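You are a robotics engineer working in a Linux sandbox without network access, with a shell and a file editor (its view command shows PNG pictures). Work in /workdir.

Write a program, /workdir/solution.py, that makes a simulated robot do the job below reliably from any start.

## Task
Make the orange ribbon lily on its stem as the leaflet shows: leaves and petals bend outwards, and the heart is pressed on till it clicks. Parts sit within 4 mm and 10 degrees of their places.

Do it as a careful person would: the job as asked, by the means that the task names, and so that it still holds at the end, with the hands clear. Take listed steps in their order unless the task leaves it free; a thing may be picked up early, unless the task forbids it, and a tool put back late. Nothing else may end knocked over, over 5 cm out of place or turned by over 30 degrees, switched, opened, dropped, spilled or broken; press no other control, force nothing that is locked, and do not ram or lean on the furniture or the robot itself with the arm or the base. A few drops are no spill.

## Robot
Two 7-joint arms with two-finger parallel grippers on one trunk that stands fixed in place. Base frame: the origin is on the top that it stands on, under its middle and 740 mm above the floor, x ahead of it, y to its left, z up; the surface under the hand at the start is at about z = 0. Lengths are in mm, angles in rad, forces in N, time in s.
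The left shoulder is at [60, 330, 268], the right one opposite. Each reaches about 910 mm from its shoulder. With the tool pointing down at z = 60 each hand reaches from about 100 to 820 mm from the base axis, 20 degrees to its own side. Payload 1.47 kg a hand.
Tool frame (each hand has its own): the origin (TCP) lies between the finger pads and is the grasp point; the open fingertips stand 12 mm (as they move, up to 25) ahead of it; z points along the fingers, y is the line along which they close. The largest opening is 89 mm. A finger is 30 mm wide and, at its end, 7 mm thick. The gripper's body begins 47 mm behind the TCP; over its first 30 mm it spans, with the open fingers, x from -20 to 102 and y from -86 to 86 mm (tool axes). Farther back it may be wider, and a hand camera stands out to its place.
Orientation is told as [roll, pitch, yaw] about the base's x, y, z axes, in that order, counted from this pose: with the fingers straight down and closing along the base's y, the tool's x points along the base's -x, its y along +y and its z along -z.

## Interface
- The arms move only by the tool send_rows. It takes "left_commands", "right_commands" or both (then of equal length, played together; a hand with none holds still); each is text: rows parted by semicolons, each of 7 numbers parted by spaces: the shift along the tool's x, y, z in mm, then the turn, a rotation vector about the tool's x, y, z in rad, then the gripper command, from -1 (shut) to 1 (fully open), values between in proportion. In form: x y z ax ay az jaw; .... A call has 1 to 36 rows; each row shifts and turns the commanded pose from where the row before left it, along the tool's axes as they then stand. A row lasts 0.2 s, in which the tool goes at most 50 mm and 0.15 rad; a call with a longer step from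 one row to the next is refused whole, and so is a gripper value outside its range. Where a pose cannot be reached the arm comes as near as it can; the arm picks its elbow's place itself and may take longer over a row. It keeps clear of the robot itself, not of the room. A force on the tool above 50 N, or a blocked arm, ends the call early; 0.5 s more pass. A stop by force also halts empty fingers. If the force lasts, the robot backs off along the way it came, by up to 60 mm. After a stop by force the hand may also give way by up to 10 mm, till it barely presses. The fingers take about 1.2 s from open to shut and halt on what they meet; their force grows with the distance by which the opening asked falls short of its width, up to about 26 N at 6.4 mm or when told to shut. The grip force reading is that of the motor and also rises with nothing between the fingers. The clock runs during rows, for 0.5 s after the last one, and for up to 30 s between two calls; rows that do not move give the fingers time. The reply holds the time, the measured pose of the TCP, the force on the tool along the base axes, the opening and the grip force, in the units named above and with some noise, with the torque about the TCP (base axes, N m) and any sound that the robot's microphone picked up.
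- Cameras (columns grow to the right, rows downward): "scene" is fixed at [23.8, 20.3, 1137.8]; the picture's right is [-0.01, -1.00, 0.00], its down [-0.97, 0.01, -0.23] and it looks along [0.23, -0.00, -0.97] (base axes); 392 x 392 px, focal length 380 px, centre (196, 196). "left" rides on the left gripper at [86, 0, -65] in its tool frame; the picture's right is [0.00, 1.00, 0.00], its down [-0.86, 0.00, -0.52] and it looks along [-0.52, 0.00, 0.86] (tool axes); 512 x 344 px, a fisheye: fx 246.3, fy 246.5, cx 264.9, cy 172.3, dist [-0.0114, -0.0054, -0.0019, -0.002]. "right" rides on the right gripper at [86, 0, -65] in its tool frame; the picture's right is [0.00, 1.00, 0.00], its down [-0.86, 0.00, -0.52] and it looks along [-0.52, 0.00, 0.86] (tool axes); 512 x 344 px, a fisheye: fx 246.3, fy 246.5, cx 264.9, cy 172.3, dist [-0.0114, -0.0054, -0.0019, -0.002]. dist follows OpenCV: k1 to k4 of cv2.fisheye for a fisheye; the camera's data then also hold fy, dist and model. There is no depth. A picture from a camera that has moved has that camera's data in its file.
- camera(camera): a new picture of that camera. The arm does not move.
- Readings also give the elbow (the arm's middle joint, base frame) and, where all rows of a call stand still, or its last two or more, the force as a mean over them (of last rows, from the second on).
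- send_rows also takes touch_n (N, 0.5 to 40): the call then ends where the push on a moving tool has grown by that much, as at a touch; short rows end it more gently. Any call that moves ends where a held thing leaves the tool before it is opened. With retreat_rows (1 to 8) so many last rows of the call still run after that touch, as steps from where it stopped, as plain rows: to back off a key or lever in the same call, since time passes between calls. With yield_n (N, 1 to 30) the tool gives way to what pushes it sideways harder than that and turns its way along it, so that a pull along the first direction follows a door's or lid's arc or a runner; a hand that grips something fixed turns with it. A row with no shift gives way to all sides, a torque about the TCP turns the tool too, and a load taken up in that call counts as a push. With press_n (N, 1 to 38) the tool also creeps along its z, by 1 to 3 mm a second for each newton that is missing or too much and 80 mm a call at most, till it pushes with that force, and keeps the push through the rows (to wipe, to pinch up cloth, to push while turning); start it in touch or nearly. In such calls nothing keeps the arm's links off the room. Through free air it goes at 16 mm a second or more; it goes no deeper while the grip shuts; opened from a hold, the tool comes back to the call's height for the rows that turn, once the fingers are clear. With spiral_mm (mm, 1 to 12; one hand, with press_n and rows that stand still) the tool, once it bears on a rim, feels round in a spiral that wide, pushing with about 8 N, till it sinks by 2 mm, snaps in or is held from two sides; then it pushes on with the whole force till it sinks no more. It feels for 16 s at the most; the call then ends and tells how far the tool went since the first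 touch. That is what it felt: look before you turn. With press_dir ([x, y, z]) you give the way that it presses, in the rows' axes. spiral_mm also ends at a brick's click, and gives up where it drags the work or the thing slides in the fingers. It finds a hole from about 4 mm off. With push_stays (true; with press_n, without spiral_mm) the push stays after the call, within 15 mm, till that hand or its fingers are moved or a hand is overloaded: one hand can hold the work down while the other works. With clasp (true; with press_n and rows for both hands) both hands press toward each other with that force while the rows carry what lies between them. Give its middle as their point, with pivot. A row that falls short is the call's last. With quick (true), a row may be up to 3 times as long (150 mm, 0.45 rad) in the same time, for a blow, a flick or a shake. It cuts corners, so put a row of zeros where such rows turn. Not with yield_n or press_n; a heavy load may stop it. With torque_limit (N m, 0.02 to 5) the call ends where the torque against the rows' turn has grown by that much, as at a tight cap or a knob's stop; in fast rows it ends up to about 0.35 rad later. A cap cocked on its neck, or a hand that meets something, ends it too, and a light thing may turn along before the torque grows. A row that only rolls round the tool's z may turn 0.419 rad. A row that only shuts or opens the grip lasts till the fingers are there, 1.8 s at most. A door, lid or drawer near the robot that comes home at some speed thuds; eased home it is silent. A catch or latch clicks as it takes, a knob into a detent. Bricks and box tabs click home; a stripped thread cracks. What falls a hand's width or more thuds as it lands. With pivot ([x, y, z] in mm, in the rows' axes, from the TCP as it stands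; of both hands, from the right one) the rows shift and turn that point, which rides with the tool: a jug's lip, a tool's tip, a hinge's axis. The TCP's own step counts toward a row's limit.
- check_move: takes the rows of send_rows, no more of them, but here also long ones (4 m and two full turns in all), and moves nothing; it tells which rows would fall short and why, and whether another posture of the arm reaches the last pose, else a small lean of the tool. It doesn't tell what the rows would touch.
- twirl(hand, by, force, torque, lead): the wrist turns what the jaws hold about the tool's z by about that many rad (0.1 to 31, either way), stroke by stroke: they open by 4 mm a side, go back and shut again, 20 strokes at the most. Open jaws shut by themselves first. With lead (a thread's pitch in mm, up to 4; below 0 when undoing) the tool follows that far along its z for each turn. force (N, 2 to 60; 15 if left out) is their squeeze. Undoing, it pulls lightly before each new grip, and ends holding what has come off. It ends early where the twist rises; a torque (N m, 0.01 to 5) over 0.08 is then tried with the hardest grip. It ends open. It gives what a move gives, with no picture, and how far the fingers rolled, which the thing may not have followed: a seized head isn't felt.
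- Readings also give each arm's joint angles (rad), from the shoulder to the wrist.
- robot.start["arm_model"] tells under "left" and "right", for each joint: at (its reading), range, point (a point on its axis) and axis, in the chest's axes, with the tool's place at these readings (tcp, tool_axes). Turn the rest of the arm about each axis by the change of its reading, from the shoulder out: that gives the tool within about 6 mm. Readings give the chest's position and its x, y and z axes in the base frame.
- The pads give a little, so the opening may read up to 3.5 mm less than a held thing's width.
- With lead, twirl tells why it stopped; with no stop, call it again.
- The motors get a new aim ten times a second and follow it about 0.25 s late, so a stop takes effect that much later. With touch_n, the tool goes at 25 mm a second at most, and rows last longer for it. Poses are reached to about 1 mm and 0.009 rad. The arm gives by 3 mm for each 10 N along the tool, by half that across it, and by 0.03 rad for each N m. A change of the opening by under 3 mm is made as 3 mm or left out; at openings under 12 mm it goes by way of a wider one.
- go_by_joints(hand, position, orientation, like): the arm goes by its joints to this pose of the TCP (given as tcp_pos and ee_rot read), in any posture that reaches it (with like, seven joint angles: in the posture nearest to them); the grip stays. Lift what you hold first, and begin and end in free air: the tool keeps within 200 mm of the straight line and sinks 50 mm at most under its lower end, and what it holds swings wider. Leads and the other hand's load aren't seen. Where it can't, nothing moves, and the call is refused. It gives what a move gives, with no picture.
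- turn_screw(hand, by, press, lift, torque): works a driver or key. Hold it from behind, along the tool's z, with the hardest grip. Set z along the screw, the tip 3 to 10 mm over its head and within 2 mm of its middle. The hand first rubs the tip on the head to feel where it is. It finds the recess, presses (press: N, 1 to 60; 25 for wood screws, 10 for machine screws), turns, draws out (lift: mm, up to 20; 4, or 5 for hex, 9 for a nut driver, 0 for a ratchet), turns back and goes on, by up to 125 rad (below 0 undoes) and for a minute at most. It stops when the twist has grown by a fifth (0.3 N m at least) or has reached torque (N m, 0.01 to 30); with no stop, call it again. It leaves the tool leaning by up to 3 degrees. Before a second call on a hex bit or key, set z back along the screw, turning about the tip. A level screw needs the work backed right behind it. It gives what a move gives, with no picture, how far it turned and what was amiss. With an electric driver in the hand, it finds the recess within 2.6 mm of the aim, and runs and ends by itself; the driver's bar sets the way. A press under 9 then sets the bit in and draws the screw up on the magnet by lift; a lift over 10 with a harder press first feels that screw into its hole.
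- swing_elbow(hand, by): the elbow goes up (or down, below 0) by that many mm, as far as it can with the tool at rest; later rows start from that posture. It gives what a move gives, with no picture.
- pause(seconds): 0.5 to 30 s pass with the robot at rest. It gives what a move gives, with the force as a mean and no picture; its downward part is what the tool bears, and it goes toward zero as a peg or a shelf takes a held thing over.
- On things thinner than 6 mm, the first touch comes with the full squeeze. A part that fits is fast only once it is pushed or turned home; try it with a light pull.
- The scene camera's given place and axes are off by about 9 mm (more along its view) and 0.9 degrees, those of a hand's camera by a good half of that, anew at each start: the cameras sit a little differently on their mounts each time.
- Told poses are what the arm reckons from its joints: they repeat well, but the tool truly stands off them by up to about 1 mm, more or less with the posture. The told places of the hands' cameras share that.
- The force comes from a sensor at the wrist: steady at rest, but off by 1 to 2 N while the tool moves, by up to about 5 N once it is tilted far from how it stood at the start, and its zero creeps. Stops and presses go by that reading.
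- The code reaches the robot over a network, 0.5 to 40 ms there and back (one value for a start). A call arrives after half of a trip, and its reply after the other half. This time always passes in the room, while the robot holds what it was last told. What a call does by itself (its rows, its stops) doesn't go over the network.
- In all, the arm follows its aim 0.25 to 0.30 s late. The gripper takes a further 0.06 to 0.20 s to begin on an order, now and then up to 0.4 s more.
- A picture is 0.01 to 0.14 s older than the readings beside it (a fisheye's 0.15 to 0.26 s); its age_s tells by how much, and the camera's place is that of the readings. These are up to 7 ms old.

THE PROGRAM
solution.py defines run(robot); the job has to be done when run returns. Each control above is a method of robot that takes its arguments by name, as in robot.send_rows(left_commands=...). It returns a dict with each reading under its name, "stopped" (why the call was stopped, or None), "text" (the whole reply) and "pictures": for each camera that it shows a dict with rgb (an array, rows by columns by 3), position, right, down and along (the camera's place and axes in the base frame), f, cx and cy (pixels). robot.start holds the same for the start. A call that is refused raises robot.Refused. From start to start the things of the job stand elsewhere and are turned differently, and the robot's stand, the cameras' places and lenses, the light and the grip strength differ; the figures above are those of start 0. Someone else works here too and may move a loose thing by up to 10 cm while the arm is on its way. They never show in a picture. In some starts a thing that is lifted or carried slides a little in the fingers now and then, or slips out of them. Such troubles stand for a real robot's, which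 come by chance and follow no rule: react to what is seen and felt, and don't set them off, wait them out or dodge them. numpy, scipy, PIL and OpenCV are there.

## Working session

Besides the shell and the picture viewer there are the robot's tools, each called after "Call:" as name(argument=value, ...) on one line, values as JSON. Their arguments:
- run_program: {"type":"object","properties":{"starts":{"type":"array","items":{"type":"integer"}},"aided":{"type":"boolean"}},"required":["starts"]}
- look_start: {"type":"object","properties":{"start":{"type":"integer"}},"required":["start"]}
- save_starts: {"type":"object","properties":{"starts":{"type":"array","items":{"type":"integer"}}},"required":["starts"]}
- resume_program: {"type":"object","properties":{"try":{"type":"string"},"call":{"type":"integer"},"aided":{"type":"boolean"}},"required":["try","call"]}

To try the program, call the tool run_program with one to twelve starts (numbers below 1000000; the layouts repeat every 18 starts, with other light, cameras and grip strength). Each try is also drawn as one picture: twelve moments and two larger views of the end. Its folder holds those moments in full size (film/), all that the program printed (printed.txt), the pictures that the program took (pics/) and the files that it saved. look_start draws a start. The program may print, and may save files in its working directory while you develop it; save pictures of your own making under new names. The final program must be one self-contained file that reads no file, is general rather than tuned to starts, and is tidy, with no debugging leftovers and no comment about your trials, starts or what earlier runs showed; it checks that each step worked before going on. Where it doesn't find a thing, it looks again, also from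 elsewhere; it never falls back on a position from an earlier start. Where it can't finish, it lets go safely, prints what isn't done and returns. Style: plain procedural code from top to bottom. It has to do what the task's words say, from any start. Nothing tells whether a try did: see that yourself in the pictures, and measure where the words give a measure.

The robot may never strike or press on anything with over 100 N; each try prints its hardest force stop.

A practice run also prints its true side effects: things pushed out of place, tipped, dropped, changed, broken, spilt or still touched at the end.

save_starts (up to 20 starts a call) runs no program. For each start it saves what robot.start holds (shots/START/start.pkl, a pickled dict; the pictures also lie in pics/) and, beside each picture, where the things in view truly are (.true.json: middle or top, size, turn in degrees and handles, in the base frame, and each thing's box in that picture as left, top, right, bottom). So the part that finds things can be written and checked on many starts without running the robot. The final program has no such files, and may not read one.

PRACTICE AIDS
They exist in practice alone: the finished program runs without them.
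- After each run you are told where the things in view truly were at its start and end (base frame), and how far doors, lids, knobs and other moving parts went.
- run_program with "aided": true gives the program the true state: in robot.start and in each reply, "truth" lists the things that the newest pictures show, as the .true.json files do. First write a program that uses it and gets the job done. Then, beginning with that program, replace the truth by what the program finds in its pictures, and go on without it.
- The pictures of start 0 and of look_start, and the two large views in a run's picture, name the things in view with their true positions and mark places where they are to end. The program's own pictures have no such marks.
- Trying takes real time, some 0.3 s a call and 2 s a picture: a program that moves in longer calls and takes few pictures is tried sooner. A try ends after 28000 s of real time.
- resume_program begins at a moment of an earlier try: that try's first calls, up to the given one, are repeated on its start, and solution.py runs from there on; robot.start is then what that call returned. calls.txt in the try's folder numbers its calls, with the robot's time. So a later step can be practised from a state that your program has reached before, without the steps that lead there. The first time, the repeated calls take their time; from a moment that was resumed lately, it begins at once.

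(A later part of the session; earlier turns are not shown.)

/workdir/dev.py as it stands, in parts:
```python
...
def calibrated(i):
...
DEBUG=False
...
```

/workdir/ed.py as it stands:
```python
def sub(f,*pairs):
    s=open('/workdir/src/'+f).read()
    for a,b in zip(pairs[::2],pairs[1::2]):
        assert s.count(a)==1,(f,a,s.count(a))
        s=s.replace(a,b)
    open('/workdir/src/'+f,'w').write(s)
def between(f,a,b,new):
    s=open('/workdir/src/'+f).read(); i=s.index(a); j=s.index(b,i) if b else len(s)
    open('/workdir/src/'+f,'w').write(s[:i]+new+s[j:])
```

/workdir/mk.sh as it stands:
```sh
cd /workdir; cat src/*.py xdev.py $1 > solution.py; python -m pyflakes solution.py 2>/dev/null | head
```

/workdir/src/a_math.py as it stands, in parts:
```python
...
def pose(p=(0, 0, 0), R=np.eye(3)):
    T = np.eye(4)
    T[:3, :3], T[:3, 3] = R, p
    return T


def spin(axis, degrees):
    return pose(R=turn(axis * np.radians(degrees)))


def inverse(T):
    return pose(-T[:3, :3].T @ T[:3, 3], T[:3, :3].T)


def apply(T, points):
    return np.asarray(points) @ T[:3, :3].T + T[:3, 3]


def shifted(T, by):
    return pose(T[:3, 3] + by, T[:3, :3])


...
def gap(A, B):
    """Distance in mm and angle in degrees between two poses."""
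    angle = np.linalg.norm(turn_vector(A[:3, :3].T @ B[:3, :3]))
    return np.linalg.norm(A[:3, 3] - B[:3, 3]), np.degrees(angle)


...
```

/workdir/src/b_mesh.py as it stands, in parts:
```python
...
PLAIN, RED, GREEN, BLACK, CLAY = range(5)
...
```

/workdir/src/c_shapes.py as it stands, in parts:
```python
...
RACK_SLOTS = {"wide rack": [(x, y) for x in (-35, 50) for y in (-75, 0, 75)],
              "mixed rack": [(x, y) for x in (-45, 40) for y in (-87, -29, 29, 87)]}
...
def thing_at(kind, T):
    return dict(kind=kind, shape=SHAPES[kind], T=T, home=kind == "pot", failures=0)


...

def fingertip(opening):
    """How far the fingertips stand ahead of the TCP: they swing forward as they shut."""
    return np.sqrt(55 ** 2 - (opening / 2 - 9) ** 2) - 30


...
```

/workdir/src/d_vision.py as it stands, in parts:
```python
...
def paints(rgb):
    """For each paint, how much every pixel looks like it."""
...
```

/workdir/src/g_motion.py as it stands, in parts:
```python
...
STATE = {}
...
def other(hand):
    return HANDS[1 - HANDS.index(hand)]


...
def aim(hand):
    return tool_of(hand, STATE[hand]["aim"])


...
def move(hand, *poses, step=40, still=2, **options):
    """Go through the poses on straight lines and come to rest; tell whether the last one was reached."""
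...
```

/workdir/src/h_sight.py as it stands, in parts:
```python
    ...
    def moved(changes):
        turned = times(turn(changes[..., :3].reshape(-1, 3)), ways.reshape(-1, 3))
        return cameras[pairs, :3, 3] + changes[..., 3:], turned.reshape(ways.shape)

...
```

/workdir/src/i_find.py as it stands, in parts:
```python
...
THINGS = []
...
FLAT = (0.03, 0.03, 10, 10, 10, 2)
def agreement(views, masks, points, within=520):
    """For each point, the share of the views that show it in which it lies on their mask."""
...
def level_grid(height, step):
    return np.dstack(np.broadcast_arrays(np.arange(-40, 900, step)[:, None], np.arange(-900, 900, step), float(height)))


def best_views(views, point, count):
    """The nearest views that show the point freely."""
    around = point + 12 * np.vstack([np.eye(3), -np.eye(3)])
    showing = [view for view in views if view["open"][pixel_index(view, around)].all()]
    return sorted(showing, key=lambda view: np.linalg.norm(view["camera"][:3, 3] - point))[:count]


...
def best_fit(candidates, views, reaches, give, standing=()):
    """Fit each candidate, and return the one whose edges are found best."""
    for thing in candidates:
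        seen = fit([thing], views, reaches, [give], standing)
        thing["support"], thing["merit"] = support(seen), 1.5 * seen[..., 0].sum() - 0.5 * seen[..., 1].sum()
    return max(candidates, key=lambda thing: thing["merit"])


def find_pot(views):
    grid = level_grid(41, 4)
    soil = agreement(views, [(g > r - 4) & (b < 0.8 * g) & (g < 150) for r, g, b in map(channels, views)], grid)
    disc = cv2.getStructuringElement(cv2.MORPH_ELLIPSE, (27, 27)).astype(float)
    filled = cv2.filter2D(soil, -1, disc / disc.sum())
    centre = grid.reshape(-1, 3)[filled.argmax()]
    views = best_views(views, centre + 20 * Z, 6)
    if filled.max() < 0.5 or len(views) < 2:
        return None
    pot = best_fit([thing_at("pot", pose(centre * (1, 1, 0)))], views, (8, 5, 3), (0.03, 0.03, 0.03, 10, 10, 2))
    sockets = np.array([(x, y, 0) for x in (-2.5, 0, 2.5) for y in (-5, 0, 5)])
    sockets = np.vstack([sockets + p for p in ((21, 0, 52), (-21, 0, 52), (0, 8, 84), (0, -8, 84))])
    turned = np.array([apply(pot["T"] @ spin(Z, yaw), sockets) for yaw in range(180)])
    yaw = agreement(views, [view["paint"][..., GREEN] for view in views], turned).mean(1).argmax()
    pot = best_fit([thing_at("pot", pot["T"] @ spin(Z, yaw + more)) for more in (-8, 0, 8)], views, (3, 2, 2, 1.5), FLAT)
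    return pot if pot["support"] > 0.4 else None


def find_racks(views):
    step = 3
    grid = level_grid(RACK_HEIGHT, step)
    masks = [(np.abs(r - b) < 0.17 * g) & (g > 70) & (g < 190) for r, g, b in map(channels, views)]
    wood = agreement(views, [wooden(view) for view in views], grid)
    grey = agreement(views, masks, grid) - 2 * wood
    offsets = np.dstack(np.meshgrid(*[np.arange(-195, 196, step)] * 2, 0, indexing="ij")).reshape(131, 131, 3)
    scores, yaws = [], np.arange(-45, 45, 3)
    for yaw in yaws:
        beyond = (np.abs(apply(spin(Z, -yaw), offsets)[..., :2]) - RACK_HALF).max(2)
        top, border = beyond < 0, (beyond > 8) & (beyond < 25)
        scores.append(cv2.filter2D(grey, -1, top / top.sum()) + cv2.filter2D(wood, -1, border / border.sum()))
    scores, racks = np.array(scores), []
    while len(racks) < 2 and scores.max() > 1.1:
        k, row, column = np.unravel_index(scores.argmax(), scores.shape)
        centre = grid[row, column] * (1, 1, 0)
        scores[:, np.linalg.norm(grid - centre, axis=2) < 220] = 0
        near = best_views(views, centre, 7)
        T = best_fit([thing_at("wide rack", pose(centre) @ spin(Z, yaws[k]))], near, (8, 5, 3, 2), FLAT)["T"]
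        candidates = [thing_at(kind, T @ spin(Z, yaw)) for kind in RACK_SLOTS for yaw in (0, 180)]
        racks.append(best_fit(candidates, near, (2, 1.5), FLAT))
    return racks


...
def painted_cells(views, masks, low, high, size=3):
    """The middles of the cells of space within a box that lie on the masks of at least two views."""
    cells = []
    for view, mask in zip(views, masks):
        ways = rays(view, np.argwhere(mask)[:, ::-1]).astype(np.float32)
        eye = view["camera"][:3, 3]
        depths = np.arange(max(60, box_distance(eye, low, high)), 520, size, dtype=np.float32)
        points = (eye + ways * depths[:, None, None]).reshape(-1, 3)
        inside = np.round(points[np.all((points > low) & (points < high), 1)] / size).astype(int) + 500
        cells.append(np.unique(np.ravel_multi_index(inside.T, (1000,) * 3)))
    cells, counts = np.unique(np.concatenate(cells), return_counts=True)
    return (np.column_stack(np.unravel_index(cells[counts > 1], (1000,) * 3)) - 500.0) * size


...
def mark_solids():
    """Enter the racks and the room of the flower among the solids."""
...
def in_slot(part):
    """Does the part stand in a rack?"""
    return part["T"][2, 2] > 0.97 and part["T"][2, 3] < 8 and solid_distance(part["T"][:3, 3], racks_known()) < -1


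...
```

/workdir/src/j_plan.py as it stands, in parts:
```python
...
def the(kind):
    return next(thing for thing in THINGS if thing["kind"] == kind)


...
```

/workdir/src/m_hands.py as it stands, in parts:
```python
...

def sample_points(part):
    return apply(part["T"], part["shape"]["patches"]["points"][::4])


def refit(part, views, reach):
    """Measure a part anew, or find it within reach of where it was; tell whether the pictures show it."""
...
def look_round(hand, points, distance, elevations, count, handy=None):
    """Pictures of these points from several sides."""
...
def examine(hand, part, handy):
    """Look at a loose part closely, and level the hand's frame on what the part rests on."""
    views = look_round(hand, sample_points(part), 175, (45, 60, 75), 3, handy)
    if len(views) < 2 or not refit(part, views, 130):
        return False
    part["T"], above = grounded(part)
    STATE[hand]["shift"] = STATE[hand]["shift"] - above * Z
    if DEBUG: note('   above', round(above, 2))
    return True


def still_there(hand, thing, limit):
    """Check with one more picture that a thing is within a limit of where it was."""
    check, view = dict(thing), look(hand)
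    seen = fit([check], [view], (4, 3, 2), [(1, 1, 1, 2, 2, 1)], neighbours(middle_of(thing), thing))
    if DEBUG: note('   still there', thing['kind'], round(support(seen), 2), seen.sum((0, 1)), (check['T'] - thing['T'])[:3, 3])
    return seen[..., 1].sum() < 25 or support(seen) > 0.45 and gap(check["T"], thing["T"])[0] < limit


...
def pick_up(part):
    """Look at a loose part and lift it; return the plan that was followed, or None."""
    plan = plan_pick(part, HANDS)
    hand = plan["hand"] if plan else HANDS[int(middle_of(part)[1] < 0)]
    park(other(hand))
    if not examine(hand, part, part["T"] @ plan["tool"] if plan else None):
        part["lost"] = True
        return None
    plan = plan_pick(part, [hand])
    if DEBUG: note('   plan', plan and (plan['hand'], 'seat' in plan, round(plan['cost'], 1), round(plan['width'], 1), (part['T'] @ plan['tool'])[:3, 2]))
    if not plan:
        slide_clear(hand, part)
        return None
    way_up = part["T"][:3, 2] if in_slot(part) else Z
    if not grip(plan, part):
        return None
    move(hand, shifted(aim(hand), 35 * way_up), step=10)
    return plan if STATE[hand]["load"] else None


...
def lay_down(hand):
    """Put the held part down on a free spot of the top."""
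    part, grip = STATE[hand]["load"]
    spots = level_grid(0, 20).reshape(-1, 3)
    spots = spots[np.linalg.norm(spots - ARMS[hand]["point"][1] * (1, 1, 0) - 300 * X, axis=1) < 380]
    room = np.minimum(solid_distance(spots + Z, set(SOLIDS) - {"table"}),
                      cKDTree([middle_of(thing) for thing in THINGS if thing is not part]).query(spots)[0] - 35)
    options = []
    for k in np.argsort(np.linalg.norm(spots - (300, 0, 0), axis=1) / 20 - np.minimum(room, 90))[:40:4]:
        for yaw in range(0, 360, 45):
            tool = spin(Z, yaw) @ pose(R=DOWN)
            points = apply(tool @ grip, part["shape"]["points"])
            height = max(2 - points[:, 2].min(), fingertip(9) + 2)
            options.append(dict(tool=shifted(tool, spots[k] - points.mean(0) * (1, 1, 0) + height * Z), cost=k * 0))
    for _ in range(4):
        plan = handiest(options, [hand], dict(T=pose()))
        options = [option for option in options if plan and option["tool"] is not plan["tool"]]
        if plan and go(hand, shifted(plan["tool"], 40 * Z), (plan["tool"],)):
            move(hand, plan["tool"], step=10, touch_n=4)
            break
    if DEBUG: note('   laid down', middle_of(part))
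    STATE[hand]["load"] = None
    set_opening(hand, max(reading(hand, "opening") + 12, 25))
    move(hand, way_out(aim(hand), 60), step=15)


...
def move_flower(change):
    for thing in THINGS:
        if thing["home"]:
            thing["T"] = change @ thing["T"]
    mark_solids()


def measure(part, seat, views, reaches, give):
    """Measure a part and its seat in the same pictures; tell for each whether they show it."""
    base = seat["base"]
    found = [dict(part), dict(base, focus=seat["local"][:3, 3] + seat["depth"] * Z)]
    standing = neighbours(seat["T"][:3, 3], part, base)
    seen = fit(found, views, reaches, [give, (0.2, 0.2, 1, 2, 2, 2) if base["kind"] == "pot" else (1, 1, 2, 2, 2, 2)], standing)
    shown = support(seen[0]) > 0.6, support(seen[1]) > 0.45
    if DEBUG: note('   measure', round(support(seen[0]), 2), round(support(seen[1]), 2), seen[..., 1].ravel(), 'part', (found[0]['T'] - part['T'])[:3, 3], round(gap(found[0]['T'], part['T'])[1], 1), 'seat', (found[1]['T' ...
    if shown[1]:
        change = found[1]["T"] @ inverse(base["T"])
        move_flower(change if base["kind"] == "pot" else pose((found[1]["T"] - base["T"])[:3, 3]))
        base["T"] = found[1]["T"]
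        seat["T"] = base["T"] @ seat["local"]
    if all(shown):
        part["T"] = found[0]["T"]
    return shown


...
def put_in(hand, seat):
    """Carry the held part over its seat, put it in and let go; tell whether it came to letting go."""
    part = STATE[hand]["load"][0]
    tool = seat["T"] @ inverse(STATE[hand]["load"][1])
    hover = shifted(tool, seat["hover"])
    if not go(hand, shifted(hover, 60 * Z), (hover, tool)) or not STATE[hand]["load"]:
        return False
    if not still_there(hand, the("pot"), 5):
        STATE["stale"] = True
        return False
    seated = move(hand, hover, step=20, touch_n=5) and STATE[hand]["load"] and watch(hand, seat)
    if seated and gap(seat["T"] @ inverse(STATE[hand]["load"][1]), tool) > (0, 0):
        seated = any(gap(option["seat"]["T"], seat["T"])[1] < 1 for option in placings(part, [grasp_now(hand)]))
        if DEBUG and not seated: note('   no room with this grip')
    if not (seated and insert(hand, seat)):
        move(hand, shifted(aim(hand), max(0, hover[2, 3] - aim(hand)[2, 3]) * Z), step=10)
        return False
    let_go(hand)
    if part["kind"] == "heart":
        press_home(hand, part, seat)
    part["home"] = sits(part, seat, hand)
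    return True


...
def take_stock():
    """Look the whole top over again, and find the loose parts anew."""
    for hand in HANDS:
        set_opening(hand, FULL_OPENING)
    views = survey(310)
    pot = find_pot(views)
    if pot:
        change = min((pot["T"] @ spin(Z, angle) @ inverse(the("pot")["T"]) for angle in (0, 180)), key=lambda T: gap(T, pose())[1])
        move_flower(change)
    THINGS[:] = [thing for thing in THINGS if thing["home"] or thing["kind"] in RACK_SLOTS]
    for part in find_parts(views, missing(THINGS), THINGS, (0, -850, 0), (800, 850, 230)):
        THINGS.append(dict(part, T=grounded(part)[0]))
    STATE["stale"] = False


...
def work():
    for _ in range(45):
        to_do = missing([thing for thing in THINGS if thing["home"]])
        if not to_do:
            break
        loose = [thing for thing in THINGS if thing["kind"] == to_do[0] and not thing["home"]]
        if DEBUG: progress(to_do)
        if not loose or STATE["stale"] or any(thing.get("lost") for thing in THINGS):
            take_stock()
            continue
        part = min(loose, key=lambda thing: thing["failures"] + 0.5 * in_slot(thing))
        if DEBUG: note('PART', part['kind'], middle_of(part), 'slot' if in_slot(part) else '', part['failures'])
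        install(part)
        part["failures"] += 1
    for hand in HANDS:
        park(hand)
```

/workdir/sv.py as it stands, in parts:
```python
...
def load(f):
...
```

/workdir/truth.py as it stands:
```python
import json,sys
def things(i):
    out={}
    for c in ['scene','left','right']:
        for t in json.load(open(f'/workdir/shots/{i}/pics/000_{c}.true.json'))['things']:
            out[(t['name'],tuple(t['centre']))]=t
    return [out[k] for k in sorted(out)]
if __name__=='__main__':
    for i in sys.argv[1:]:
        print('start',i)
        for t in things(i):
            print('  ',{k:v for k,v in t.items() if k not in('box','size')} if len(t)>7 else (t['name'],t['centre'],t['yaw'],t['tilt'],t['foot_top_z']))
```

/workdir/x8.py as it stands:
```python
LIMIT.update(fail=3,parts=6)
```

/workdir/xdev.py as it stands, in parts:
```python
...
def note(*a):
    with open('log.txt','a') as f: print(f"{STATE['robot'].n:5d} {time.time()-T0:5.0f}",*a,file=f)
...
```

```bash
cd /workdir; cat > e1.py <<'EOF'
from ed import *
between('i_find.py','def find_pot(views):','def find_racks','''def find_pot(views):
    """The pot, found by its soil and its rim, and turned so that its sockets and the parts on it lie on their paints."""
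    grid = level_grid(42, 4)
    soil = agreement(views, [(g > r - 4) & (b < 0.8 * g) & (g < 150) for r, g, b in map(channels, views)], grid)
    clay = agreement(views, [view["paint"][..., CLAY] > 0.5 for view in views], grid)
    radius = 4 * np.hypot(*np.mgrid[-16:17, -16:17])
    disc, rim = radius < 54, abs(radius - 59.5) < 2.5
    filled = cv2.filter2D(soil, -1, disc / disc.sum()) + cv2.filter2D(clay - soil, -1, rim / rim.sum())
    centre = grid.reshape(-1, 3)[filled.argmax()]
    views = best_views(views, centre + 20 * Z, 6)
    if len(views) < 2:
        return None
    pot = best_fit([thing_at("pot", pose(centre * (1, 1, 0)))], views, (8, 5, 3), (0.03, 0.03, 0.03, 10, 10, 2))
    sockets = np.array([(x, y, 0) for x in (-2.5, 0, 2.5) for y in (-5, 0, 5)])
    groups = [(np.vstack([sockets + p for p in ((21, 0, 52), (-21, 0, 52), (0, 8, 84), (0, -8, 84))]), GREEN)]
    seated = [dict(thing, T=inverse(the("pot")["T"]) @ thing["T"]) for thing in THINGS if thing["home"] and thing["kind"] != "pot"]
    groups += [(sample_points(thing), thing["shape"]["colour"]) for thing in seated]
    turned = np.array([pot["T"] @ spin(Z, yaw) for yaw in range(360)])
    yaw = sum(agreement(views, [view["paint"][..., paint] for view in views], np.array([apply(T, points) for T in turned])).mean(1)
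              for points, paint in groups).argmax()
    seated = [dict(thing, T=turned[yaw] @ thing["T"]) for thing in seated]
    pot = best_fit([thing_at("pot", turned[yaw] @ spin(Z, more)) for more in (-8, 0, 8)], views, (3, 2, 2, 1.5), FLAT, seated)
    return pot if pot["support"] > 0.4 else None


''')
sub('i_find.py','''    cells = []
    for view, mask in zip(views, masks):
        ways''','''    cells = [np.zeros(0, int)]
    for view, mask in zip(views, masks):
        ways''')
sub('m_hands.py','''def sample_points(part):
    return apply(part["T"], part["shape"]["patches"]["points"][::4])


''','',
'''    if len(views) < 2 or not refit(part, views, 130):
        return False
    part["T"], above''','''    if len(views) < 2:
        return False
    if not refit(part, views, 130) or in_slot(before) and gap(before["T"], part["T"])[0] > 12:
        STATE["stale"] = True
        return False
    part["T"], above''',
'''    views = look_round(hand, sample_points(part), 175, (45, 60, 75), 3, handy)
''','''    before, views = dict(part), look_round(hand, sample_points(part), 175, (45, 60, 75), 3, handy)
''',
'''        part["lost"] = True
''','',
''' or any(thing.get("lost") for thing in THINGS)''','',
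'''    if not still_there(hand, the("pot"), 5):
        STATE["stale"] = True
        return False
''','''    if not still_there(hand, the("pot"), 5):
        follow_flower(other(hand))
        return False
''',
'''    if seated and gap(seat["T"] @ inverse(STATE[hand]["load"][1]), tool) > (0, 0):
''','''    if seated:
''',
'''        move(hand, shifted(aim(hand), max(0, hover[2, 3] - aim(hand)[2, 3]) * Z), step=10)
        return False
''','''        move(hand, shifted(aim(hand), (hover[2, 3] + 60 - aim(hand)[2, 3]) * Z), step=10, touch_n=6)
        if not still_there(hand, the("pot"), 5):
            follow_flower(other(hand))
        return False
''',
'''def measure(part, seat, views''','''def follow_flower(hand):
    """Find the flower again after it has been moved."""
    pot = find_pot(look_round(hand, np.array([the("pot")["T"][:3, 3] + 50 * Z]), 330, (55, 70), 4))
    if DEBUG: note('   follow', pot and (round(pot['support'], 2), (pot['T'] - the('pot')['T'])[:3, 3], gap(pot['T'], the('pot')['T'])[1]))
    if pot:
        move_flower(pot["T"] @ inverse(the("pot")["T"]))
    STATE["stale"] = not pot


def measure(part, seat, views''',
''', cost=k * 0))''',''', cost=0))''',
'''    pot = find_pot(views)
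    if pot:
        change = min((pot["T"] @ spin(Z, angle) @ inverse(the("pot")["T"]) for angle in (0, 180)), key=lambda T: gap(T, pose())[1])
        move_flower(change)
    THINGS[:] = [thing for thing in THINGS if thing["home"] or thing["kind"] in RACK_SLOTS]
''','''    pot = find_pot(views)
    if pot:
        move_flower(pot["T"] @ inverse(the("pot")["T"]))
    THINGS[:] = [thing for thing in THINGS if thing["home"]] + find_racks(views)
    mark_solids()
''')
sub('c_shapes.py','''def fingertip(opening):''','''def sample_points(thing):
    return apply(thing["T"], thing["shape"]["patches"]["points"][::4])


def fingertip(opening):''')
EOF
python e1.py; echo "LIMIT.update(fail=4,time=2600)" > x8.py; sh mk.sh x8.py; cat dev.py | head -60; ls cache | head -40
```

```text
import glob,pickle,time,os,sys
for f in sorted(glob.glob('/workdir/src/*.py')): exec(compile(open(f).read(),f,'exec'))
np.set_printoptions(precision=2,suppress=True,linewidth=170)
from truth import things as truth
class Fake:
    def camera(s,camera): return {'pictures':{camera:s.pic}}
def logdir(i): return f'/workdir/runs/{"007" if i==0 else "008" if i<10 else "009"}_start{i}'
def survey_views(i):
    r=Fake(); r.start=pickle.load(open(f'/workdir/shots/{i}/start.pkl','rb')); begin(r); build_shapes(); V=[]
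    for tag,h,p,rd in pickle.load(open(logdir(i)+'/log.pkl','rb'))[0]:
        if tag=='survey': r.pic=p; STATE['reply']=rd; V.append(look(h))
    return V
def calibrated(i):
    V=survey_views(i); f=f'/workdir/cache/cal{i}.pkl'
    if not os.path.exists(f):
        spots=calibrate(V)
        for h in HANDS: find_fingers(h,[v for v in V if v['hand']==h])
        pickle.dump((spots,[v['told'] for v in V],{h:STATE[h] for h in HANDS}),open(f,'wb'))
    spots,told,st=pickle.load(open(f,'rb')); STATE.update(st)
    for v,t in zip(V,told): v['told']=t; settle(v)
    return V,spots
def draw(view,things,size=70,scale=4,centre=None,standing=(),gamma=1,text=None):
    c=project(view,middle_of(things[0])) if centre is None else np.array(centre) if len(centre)==2 else project(view,np.array(centre))
    M=np.array([[1/scale,0,c[0]-size],[0,1/scale,c[1]-size]])
    im=cv2.warpAffine(255*(view['rgb']/255)**gamma,M,(int(2*size*scale),)*2,flags=cv2.INTER_CUBIC|cv2.WARP_INVERSE_MAP).clip(0,255).astype(np.uint8)[:,:,::-1].copy()
    for t in things:
        cover=np.concatenate([view['cover'],triangles_of([(s['shape'],s['T']) for s in list(things)+list(standing) if s is not t])])
        pts,n,pa=outline(t['shape'],t['T'],view,cover,2); uv=(project(view,apply(t['T'],pts))-c+size)*scale
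        for u,k in zip(uv,pa): cv2.circle(im,tuple(np.round(u*8).astype(int)),5,(255,255,0) if k else (0,255,255),-1,cv2.LINE_AA,3)
    if text: cv2.putText(im,text,(2,12),0,.4,(255,255,255),1)
    return im
def sheet(ims,out,cols):
    ims=list(ims)
    while len(ims)%cols: ims.append(ims[0]*0)
    cv2.imwrite(out,np.vstack([np.hstack(ims[i:i+cols]) for i in range(0,len(ims),cols)]))
DEBUG=False
PARTS=['long leaf']*2+['short leaf']*2+['large ring','small ring']+['wide petal']*6+['upright petal']*4+['heart']
def scene(i):
    V,spots=calibrated(i); f=f'/workdir/cache/sc{i}.pkl'; THINGS.clear()
    if not os.path.exists(f):
        T=[find_pot(V)]+find_racks(V); pickle.dump([(t['kind'],t['T']) for t in T],open(f,'wb'))
    THINGS.extend(thing_at(*t) for t in pickle.load(open(f,'rb')))
    level=np.mean([t['T'][2,3] for t in THINGS])
    for h in HANDS: STATE[h]['shift']=STATE[h]['shift']-level*Z
    for t in THINGS: t['T'][2,3]-=level
    for v in V: settle(v)
    find_furniture(V,spots-level*Z)
    return V
NAME={'long':'long leaf','shor':'short leaf','larg':'large ring','smal':'small ring','wide':'wide petal','upri':'upright petal','flow':'pot'}
def compare(i):
    bad=[]
    for t in truth(i):
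        k=NAME.get(t['name'][:4],'heart'); c=[p for p in THINGS if p['kind']==k]
        if not c: bad.append(('missing',k,t['centre'])); continue
        p=min(c,key=lambda p:np.linalg.norm(middle_of(p)-t['centre'])); R=p['T'][:3,:3]
        d=np.linalg.norm(middle_of(p)-t['centre']); tilt=np.degrees(np.arccos(R[2,2])); yaw=np.degrees(np.arctan2(R[1,0],R[0,0])); per=360 if k in BLADES else {'pot':180,'large ring':60,'small ring':90}.get(k,.1)
        dy=(yaw-t['yaw']-45*(k=='small ring')+per/2)%per-per/2
        if d>4 or abs(tilt-t['tilt'])>5 or abs(dy)>5: bad.append((k,t['centre'],round(d,1).item(),t['tilt'],round(tilt),round(dy),round(p.get('support',1),2)))
    return bad
def world(i):
cal0.pkl
cal1.pkl
cal10.pkl
cal11.pkl
cal12.pkl
cal13.pkl
cal14.pkl
cal15.pkl
cal16.pkl
cal17.pkl
cal2.pkl
cal3.pkl
cal4.pkl
cal5.pkl
cal6.pkl
cal7.pkl
cal8.pkl
cal9.pkl
parts0.pkl
parts1.pkl
parts10.pkl
parts11.pkl
parts12.pkl
parts13.pkl
parts14.pkl
parts15.pkl
parts16.pkl
parts17.pkl
parts2.pkl
parts3.pkl
parts4.pkl
parts5.pkl
parts6.pkl
parts7.pkl
parts8.pkl
parts9.pkl
sc0.pkl
sc1.pkl
sc10.pkl
sc11.pkl
```

```bash
cd /workdir; export OMP_NUM_THREADS=1 OPENBLAS_NUM_THREADS=1; cat > t5.py <<'EOF'
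from dev import *
for i in range(int(sys.argv[1]),18,2):
    V,spots=calibrated(i); THINGS.clear(); p=find_pot(V); old=pickle.load(open(f'/workdir/cache/sc{i}.pkl','rb'))[0][1]
    print(i, p and (round(p['support'],2), np.array(gap(p['T'],old))))
EOF
(python t5.py 0 > o1 2>&1 &) ; python t5.py 1 > o2 2>&1; sleep 5; cat o1 o2
```

```text
0 (np.float64(0.75), array([0.04, 0.03]))
2 (np.float64(0.73), array([0.  , 0.22]))
4 (np.float64(0.83), array([0.12, 0.05]))
6 (np.float64(0.77), array([  0.1 , 179.96]))
8 (np.float64(0.78), array([0.09, 0.41]))
10 (np.float64(0.77), array([0.05, 0.7 ]))
12 (np.float64(0.74), array([0.07, 0.14]))
14 (np.float64(0.69), array([0.01, 0.02]))
16 (np.float64(0.7), array([0.02, 0.63]))
1 (np.float64(0.68), array([0.1 , 0.02]))
3 (np.float64(0.82), array([  0.18, 179.48]))
5 (np.float64(0.73), array([0.04, 0.22]))
7 (np.float64(0.81), array([0.11, 0.03]))
9 (np.float64(0.77), array([  0.07, 179.98]))
11 (np.float64(0.72), array([0.02, 0.01]))
13 (np.float64(0.7), array([0.05, 0.13]))
15 (np.float64(0.68), array([0.02, 0.15]))
17 (np.float64(0.76), array([  0.02, 179.85]))
```

Call:
run_program(starts=[0,1,2,3,6,7])

```text
start 0: the program ran to its end; ended at 1921 s after 1219 calls; force stops 0; side effects: none; picture: runs/013_start0/film.png
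truly, at the start (base frame, mm): flower pot middle [292.0, 78.0, 86.0], turned -78.0 degrees; long satin leaf middle [501.0, -248.0, 2.0], turned -56.0 degrees; long satin leaf middle [377.0, -171.0, 41.0], turned 0.0 degrees; short satin leaf middle [367.0, -229.0, 25.0], turned 0.0 degrees; short satin leaf middle [300.0, -429.0, 3.0], turned 147.0 degrees; large petal ring middle [186.0, 359.0, 21.0], turned 92.0 degrees; wide satin petal middle [357.0, 496.0, 1.0], turned -154.0 degrees; wide satin petal middle [288.0, 312.0, 29.0], turned 9.0 degrees; wide satin petal middle [415.0, 270.0, 9.0], turned -157.0 degrees; wide satin petal middle [178.0, 200.0, 6.0], turned -54.0 degrees; wide satin petal middle [288.0, 188.0, 3.0], turned 157.0 degrees; wide satin petal middle [140.0, 474.0, 1.0], turned -160.0 degrees; small petal ring middle [127.0, 0.0, 7.0], turned 14.0 degrees; upright satin petal middle [82.0, -98.0, 2.0], turned -52.0 degrees; upright satin petal middle [273.0, -171.0, 38.0], turned 0.0 degrees; upright satin petal middle [273.0, -229.0, 38.0], turned 0.0 degrees
truly, at the end (base frame, mm): flower pot middle [292.0, 78.0, 86.0], turned -78.0 degrees; long satin leaf middle [281.0, 129.0, 80.0], turned 102.0 degrees; long satin leaf middle [303.0, 27.0, 80.0], turned -78.0 degrees; short satin leaf middle [320.0, 84.0, 96.0], turned 12.0 degrees; short satin leaf middle [263.0, 72.0, 96.0], turned -168.0 degrees; large petal ring middle [292.0, 78.0, 142.0], turned 102.0 degrees; wide satin petal middle [258.0, 47.0, 163.0], turned -138.0 degrees; wide satin petal middle [288.0, 313.0, 29.0], turned 9.0 degrees; wide satin petal middle [442.0, -37.0, 18.0], turned 2.0 degrees; wide satin petal middle [335.0, 64.0, 163.0], turned -18.0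 degrees; wide satin petal middle [288.0, 188.0, 3.0], turned 157.0 degrees; wide satin petal middle [326.0, 259.0, 31.0], turned -7.0 degrees; small petal ring middle [292.0, 78.0, 155.0], turned -78.0 degrees; upright satin petal middle [82.0, -98.0, 2.0], turned -52.0 degrees; upright satin petal middle [356.0, -31.0, 2.0], turned -20.0 degrees; fringed heart middle [283.0, -34.0, 9.0], turned 7.0 degrees
enough
refused 39 of 407 home 8 rounds 12 calls 1219 real 1350

start 1: the program ran to its end; ended at 2478 s after 1565 calls; force stops 1, the hardest at 50 N; side effects: none; picture: runs/013_start1/film.png
truly, at the start (base frame, mm): flower pot middle [319.0, -30.0, 86.0], turned 66.0 degrees; long satin leaf middle [294.0, -159.0, 2.0], turned 37.0 degrees; long satin leaf middle [427.0, -271.0, 41.0], turned 0.0 degrees; short satin leaf middle [417.0, -329.0, 25.0], turned 0.0 degrees; short satin leaf middle [382.0, -530.0, 3.0], turned 85.0 degrees; large petal ring middle [348.0, 138.0, 21.0], turned -47.0 degrees; wide satin petal middle [169.0, 42.0, 1.0], turned -64.0 degrees; wide satin petal middle [347.0, 240.0, 30.0], turned 0.0 degrees; wide satin petal middle [562.0, 270.0, 1.0], turned 78.0 degrees; wide satin petal middle [293.0, 419.0, 1.0], turned 104.0 degrees; wide satin petal middle [111.0, 138.0, 1.0], turned 170.0 degrees; wide satin petal middle [419.0, 132.0, 8.0], turned 135.0 degrees; small petal ring middle [257.0, 332.0, 21.0], turned -180.0 degrees; upright satin petal middle [200.0, -342.0, 9.0], turned -121.0 degrees; upright satin petal middle [323.0, -271.0, 38.0], turned 0.0 degrees; upright satin petal middle [323.0, -329.0, 38.0], turned 0.0 degrees
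truly, at the end (base frame, mm): flower pot middle [319.0, -30.0, 86.0], turned 66.0 degrees; long satin leaf middle [340.0, 18.0, 80.0], turned 66.0 degrees; long satin leaf middle [298.0, -78.0, 80.0], turned -114.0 degrees; short satin leaf middle [346.0, -42.0, 96.0], turned -24.0 degrees; short satin leaf middle [292.0, -18.0, 96.0], turned 156.0 degrees; large petal ring middle [319.0, -30.0, 142.0], turned -114.0 degrees; wide satin petal middle [301.0, -72.0, 163.0], turned -114.0 degrees; wide satin petal middle [347.0, 240.0, 29.0], turned 0.0 degrees; wide satin petal middle [562.0, 270.0, 1.0], turned 78.0 degrees; wide satin petal middle [364.0, -25.0, 163.0], turned 6.0 degrees; wide satin petal middle [142.0, 159.0, 1.0], turned 3.0 degrees; wide satin petal middle [160.0, 22.0, 1.0], turned 93.0 degrees; small petal ring middle [319.0, -30.0, 155.0], turned -24.0 degrees; upright satin petal middle [200.0, -342.0, 9.0], turned -121.0 degrees; upright satin petal middle [323.0, -271.0, 38.0], turned 0.0 degrees; upright satin petal middle [323.0, -329.0, 38.0], turned 0.0 degrees
enough
refused 19 of 572 home 8 rounds 12 calls 1565 real 1730

start 2: the program ran to its end; ended at 1930 s after 1207 calls; force stops 0; side effects: none; picture: runs/013_start2/film.png
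truly, at the start (base frame, mm): flower pot middle [341.0, 96.0, 86.0], turned -89.0 degrees; long satin leaf middle [182.0, -164.0, 2.0], turned -29.0 degrees; long satin leaf middle [400.0, -102.0, 41.0], turned 3.0 degrees; short satin leaf middle [392.0, -161.0, 25.0], turned 3.0 degrees; short satin leaf middle [388.0, -335.0, 3.0], turned 22.0 degrees; large petal ring middle [339.0, 542.0, 7.0], turned 48.0 degrees; wide satin petal middle [465.0, 343.0, 8.0], turned 156.0 degrees; wide satin petal middle [347.0, 390.0, 30.0], turned 0.0 degrees; wide satin petal middle [453.0, 188.0, 1.0], turned -99.0 degrees; wide satin petal middle [118.0, 477.0, 1.0], turned -148.0 degrees; wide satin petal middle [226.0, 217.0, 1.0], turned 141.0 degrees; wide satin petal middle [596.0, 353.0, 1.0], turned -18.0 degrees; small petal ring middle [232.0, 382.0, 21.0], turned -84.0 degrees; upright satin petal middle [464.0, -173.0, 9.0], turned 165.0 degrees; upright satin petal middle [295.0, -108.0, 38.0], turned 3.0 degrees; upright satin petal middle [298.0, -166.0, 38.0], turned 3.0 degrees
truly, at the end (base frame, mm): flower pot middle [341.0, 96.0, 86.0], turned -89.0 degrees; long satin leaf middle [340.0, 148.0, 80.0], turned 91.0 degrees; long satin leaf middle [342.0, 44.0, 80.0], turned -89.0 degrees; short satin leaf middle [312.0, 96.0, 96.0], turned -179.0 degrees; short satin leaf middle [370.0, 97.0, 96.0], turned 1.0 degrees; large petal ring middle [341.0, 96.0, 142.0], turned -89.0 degrees; wide satin petal middle [465.0, 343.0, 8.0], turned 156.0 degrees; wide satin petal middle [348.0, 390.0, 29.0], turned 0.0 degrees; wide satin petal middle [453.0, 188.0, 1.0], turned -99.0 degrees; wide satin petal middle [176.0, 80.0, 1.0], turned -133.0 degrees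; wide satin petal middle [226.0, 217.0, 1.0], turned 141.0 degrees; wide satin petal middle [596.0, 353.0, 1.0], turned -18.0 degrees; small petal ring middle [341.0, 96.0, 155.0], turned 91.0 degrees; upright satin petal middle [463.0, -173.0, 9.0], turned 164.0 degrees; upright satin petal middle [295.0, -108.0, 38.0], turned 3.0 degrees; upright satin petal middle [298.0, -166.0, 38.0], turned 3.0 degrees
enough
refused 21 of 425 home 6 rounds 10 calls 1207 real 1335

start 3: the program ran to its end; ended at 1634 s after 1015 calls; force stops 0; side effects: none; picture: runs/013_start3/film.png
truly, at the start (base frame, mm): flower pot middle [376.0, 28.0, 86.0], turned -93.0 degrees; long satin leaf middle [280.0, -390.0, 2.0], turned 19.0 degrees; long satin leaf middle [427.0, -171.0, 41.0], turned 0.0 degrees; short satin leaf middle [417.0, -229.0, 25.0], turned 0.0 degrees; short satin leaf middle [487.0, -16.0, 3.0], turned 97.0 degrees; large petal ring middle [424.0, 488.0, 14.0], turned 133.0 degrees; wide satin petal middle [262.0, 464.0, 8.0], turned -88.0 degrees; wide satin petal middle [307.0, 367.0, 29.0], turned -8.0 degrees; wide satin petal middle [278.0, 175.0, 1.0], turned 8.0 degrees; wide satin petal middle [462.0, 380.0, 8.0], turned 162.0 degrees; wide satin petal middle [408.0, 266.0, 9.0], turned 170.0 degrees; wide satin petal middle [232.0, 5.0, 1.0], turned 152.0 degrees; small petal ring middle [285.0, 271.0, 21.0], turned 166.0 degrees; upright satin petal middle [191.0, -268.0, 8.0], turned -22.0 degrees; upright satin petal middle [323.0, -171.0, 38.0], turned 0.0 degrees; upright satin petal middle [323.0, -229.0, 38.0], turned 0.0 degrees
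truly, at the end (base frame, mm): flower pot middle [376.0, 28.0, 86.0], turned -93.0 degrees; long satin leaf middle [378.0, 80.0, 80.0], turned 87.0 degrees; long satin leaf middle [373.0, -24.0, 80.0], turned -93.0 degrees; short satin leaf middle [405.0, 27.0, 96.0], turned -3.0 degrees; short satin leaf middle [346.0, 30.0, 96.0], turned 177.0 degrees; large petal ring middle [375.0, 28.0, 142.0], turned -92.0 degrees; wide satin petal middle [203.0, 20.0, 1.0], turned 44.0 degrees; wide satin petal middle [278.0, 175.0, 1.0], turned 8.0 degrees; wide satin petal middle [462.0, 380.0, 8.0], turned 162.0 degrees; wide satin petal middle [408.0, 266.0, 9.0], turned 170.0 degrees; wide satin petal middle [414.0, 4.0, 163.0], turned -32.0 degrees; small petal ring middle [375.0, 28.0, 155.0], turned 177.0 degrees; upright satin petal middle [191.0, -268.0, 8.0], turned -22.0 degrees; upright satin petal middle [323.0, -171.0, 38.0], turned 0.0 degrees; upright satin petal middle [323.0, -229.0, 38.0], turned 0.0 degrees; upright satin petal middle [492.0, -268.0, 9.0], turned -169.0 degrees
enough
refused 9 of 316 home 7 rounds 11 calls 1015 real 1084

start 6: the program ran to its end; ended at 2162 s after 1318 calls; force stops 6, the hardest at 51 N; side effects: none; picture: runs/013_start6/film.png
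truly, at the start (base frame, mm): flower pot middle [335.0, -131.0, 86.0], turned -70.0 degrees; long satin leaf middle [493.0, -388.0, 2.0], turned 138.0 degrees; long satin leaf middle [427.0, -321.0, 41.0], turned 0.0 degrees; short satin leaf middle [417.0, -379.0, 25.0], turned 0.0 degrees; short satin leaf middle [253.0, -495.0, 3.0], turned 39.0 degrees; large petal ring middle [213.0, 182.0, 15.0], turned 137.0 degrees; wide satin petal middle [474.0, 360.0, 1.0], turned 85.0 degrees; wide satin petal middle [347.0, 190.0, 29.0], turned 0.0 degrees; wide satin petal middle [171.0, 273.0, 1.0], turned 16.0 degrees; wide satin petal middle [479.0, 193.0, 8.0], turned 116.0 degrees; wide satin petal middle [302.0, 20.0, 1.0], turned -36.0 degrees; wide satin petal middle [609.0, 200.0, 1.0], turned 3.0 degrees; small petal ring middle [153.0, 26.0, 7.0], turned 79.0 degrees; upright satin petal middle [473.0, -167.0, 2.0], turned 111.0 degrees; upright satin petal middle [323.0, -321.0, 38.0], turned 0.0 degrees; upright satin petal middle [323.0, -379.0, 38.0], turned 0.0 degrees
truly, at the end (base frame, mm): flower pot middle [335.0, -131.0, 86.0], turned -70.0 degrees; long satin leaf middle [317.0, -82.0, 80.0], turned 110.0 degrees; long satin leaf middle [354.0, -179.0, 80.0], turned -70.0 degrees; upright satin petal middle [473.0, -167.0, 2.0], turned 111.0 degrees; upright satin petal middle [322.0, -321.0, 38.0], turned 0.0 degrees; upright satin petal middle [322.0, -379.0, 38.0], turned 0.0 degrees; upright satin petal middle [176.0, -263.0, 2.0], turned -172.0 degrees; fringed heart middle [182.0, -461.0, 9.0], turned -83.0 degrees; shipping label middle [215.0, -800.0, 75.0], turned -90.0 degrees; label feeder middle [241.0, -800.0, 38.0], turned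 -90.0 degrees; hair clip box middle [110.0, -755.0, 16.0], turned -90.0 degrees; satin petal box middle [10.0, -755.0, 15.0], turned -91.0 degrees; satin leaf box middle [102.0, -845.0, 14.0], turned -91.0 degrees; rose brooch box middle [5.0, -845.0, 19.0], turned -88.0 degrees
enough
refused 38 of 444 home 11 rounds 15 calls 1318 real 1468

start 7: the program ran to its end; ended at 2816 s after 1810 calls; force stops 8, the hardest at 56 N; side effects: none; picture: runs/013_start7/film.png
truly, at the start (base frame, mm): flower pot middle [369.0, 116.0, 86.0], turned -91.0 degrees; long satin leaf middle [191.0, -107.0, 2.0], turned 123.0 degrees; long satin leaf middle [421.0, -123.0, 41.0], turned 1.0 degrees; short satin leaf middle [411.0, -181.0, 25.0], turned 1.0 degrees; short satin leaf middle [420.0, -301.0, 1.0], turned -53.0 degrees; large petal ring middle [348.0, 305.0, 21.0], turned -53.0 degrees; wide satin petal middle [462.0, 511.0, 8.0], turned -26.0 degrees; wide satin petal middle [363.0, 398.0, 30.0], turned 1.0 degrees; wide satin petal middle [170.0, 240.0, 1.0], turned 72.0 degrees; wide satin petal middle [382.0, 234.0, 1.0], turned 139.0 degrees; wide satin petal middle [318.0, 514.0, 8.0], turned -149.0 degrees; wide satin petal middle [184.0, 462.0, 1.0], turned 137.0 degrees; small petal ring middle [246.0, 248.0, 7.0], turned -27.0 degrees; upright satin petal middle [158.0, -253.0, 2.0], turned 103.0 degrees; upright satin petal middle [316.0, -124.0, 38.0], turned 1.0 degrees; upright satin petal middle [317.0, -182.0, 38.0], turned 1.0 degrees
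truly, at the end (base frame, mm): flower pot middle [369.0, 116.0, 86.0], turned -91.0 degrees; long satin leaf middle [370.0, 168.0, 80.0], turned 89.0 degrees; long satin leaf middle [368.0, 64.0, 80.0], turned -91.0 degrees; short satin leaf middle [340.0, 117.0, 96.0], turned 179.0 degrees; short satin leaf middle [398.0, 115.0, 96.0], turned -1.0 degrees; large petal ring middle [369.0, 116.0, 142.0], turned 146.0 degrees; wide satin petal middle [372.0, 162.0, 163.0], turned 86.0 degrees; wide satin petal middle [332.0, 142.0, 163.0], turned 146.0 degrees; wide satin petal middle [366.0, 71.0, 163.0], turned -94.0 degrees; wide satin petal middle [410.0, 137.0, 163.0], turned 26.0 degrees; wide satin petal middle [407.0, 90.0, 163.0], turned -34.0 degrees; wide satin petal middle [328.0, 97.0, 163.0], turned -154.0 degrees; small petal ring middle [369.0, 116.0, 155.0], turned 89.0 degrees; upright satin petal middle [386.0, 132.0, 185.0], turned 44.0 degrees; upright satin petal middle [316.0, -124.0, 38.0], turned 1.0 degrees; upright satin petal middle [317.0, -182.0, 38.0], turned 1.0 degrees
enough
refused 18 of 610 home 12 rounds 16 calls 1810 real 1846
```

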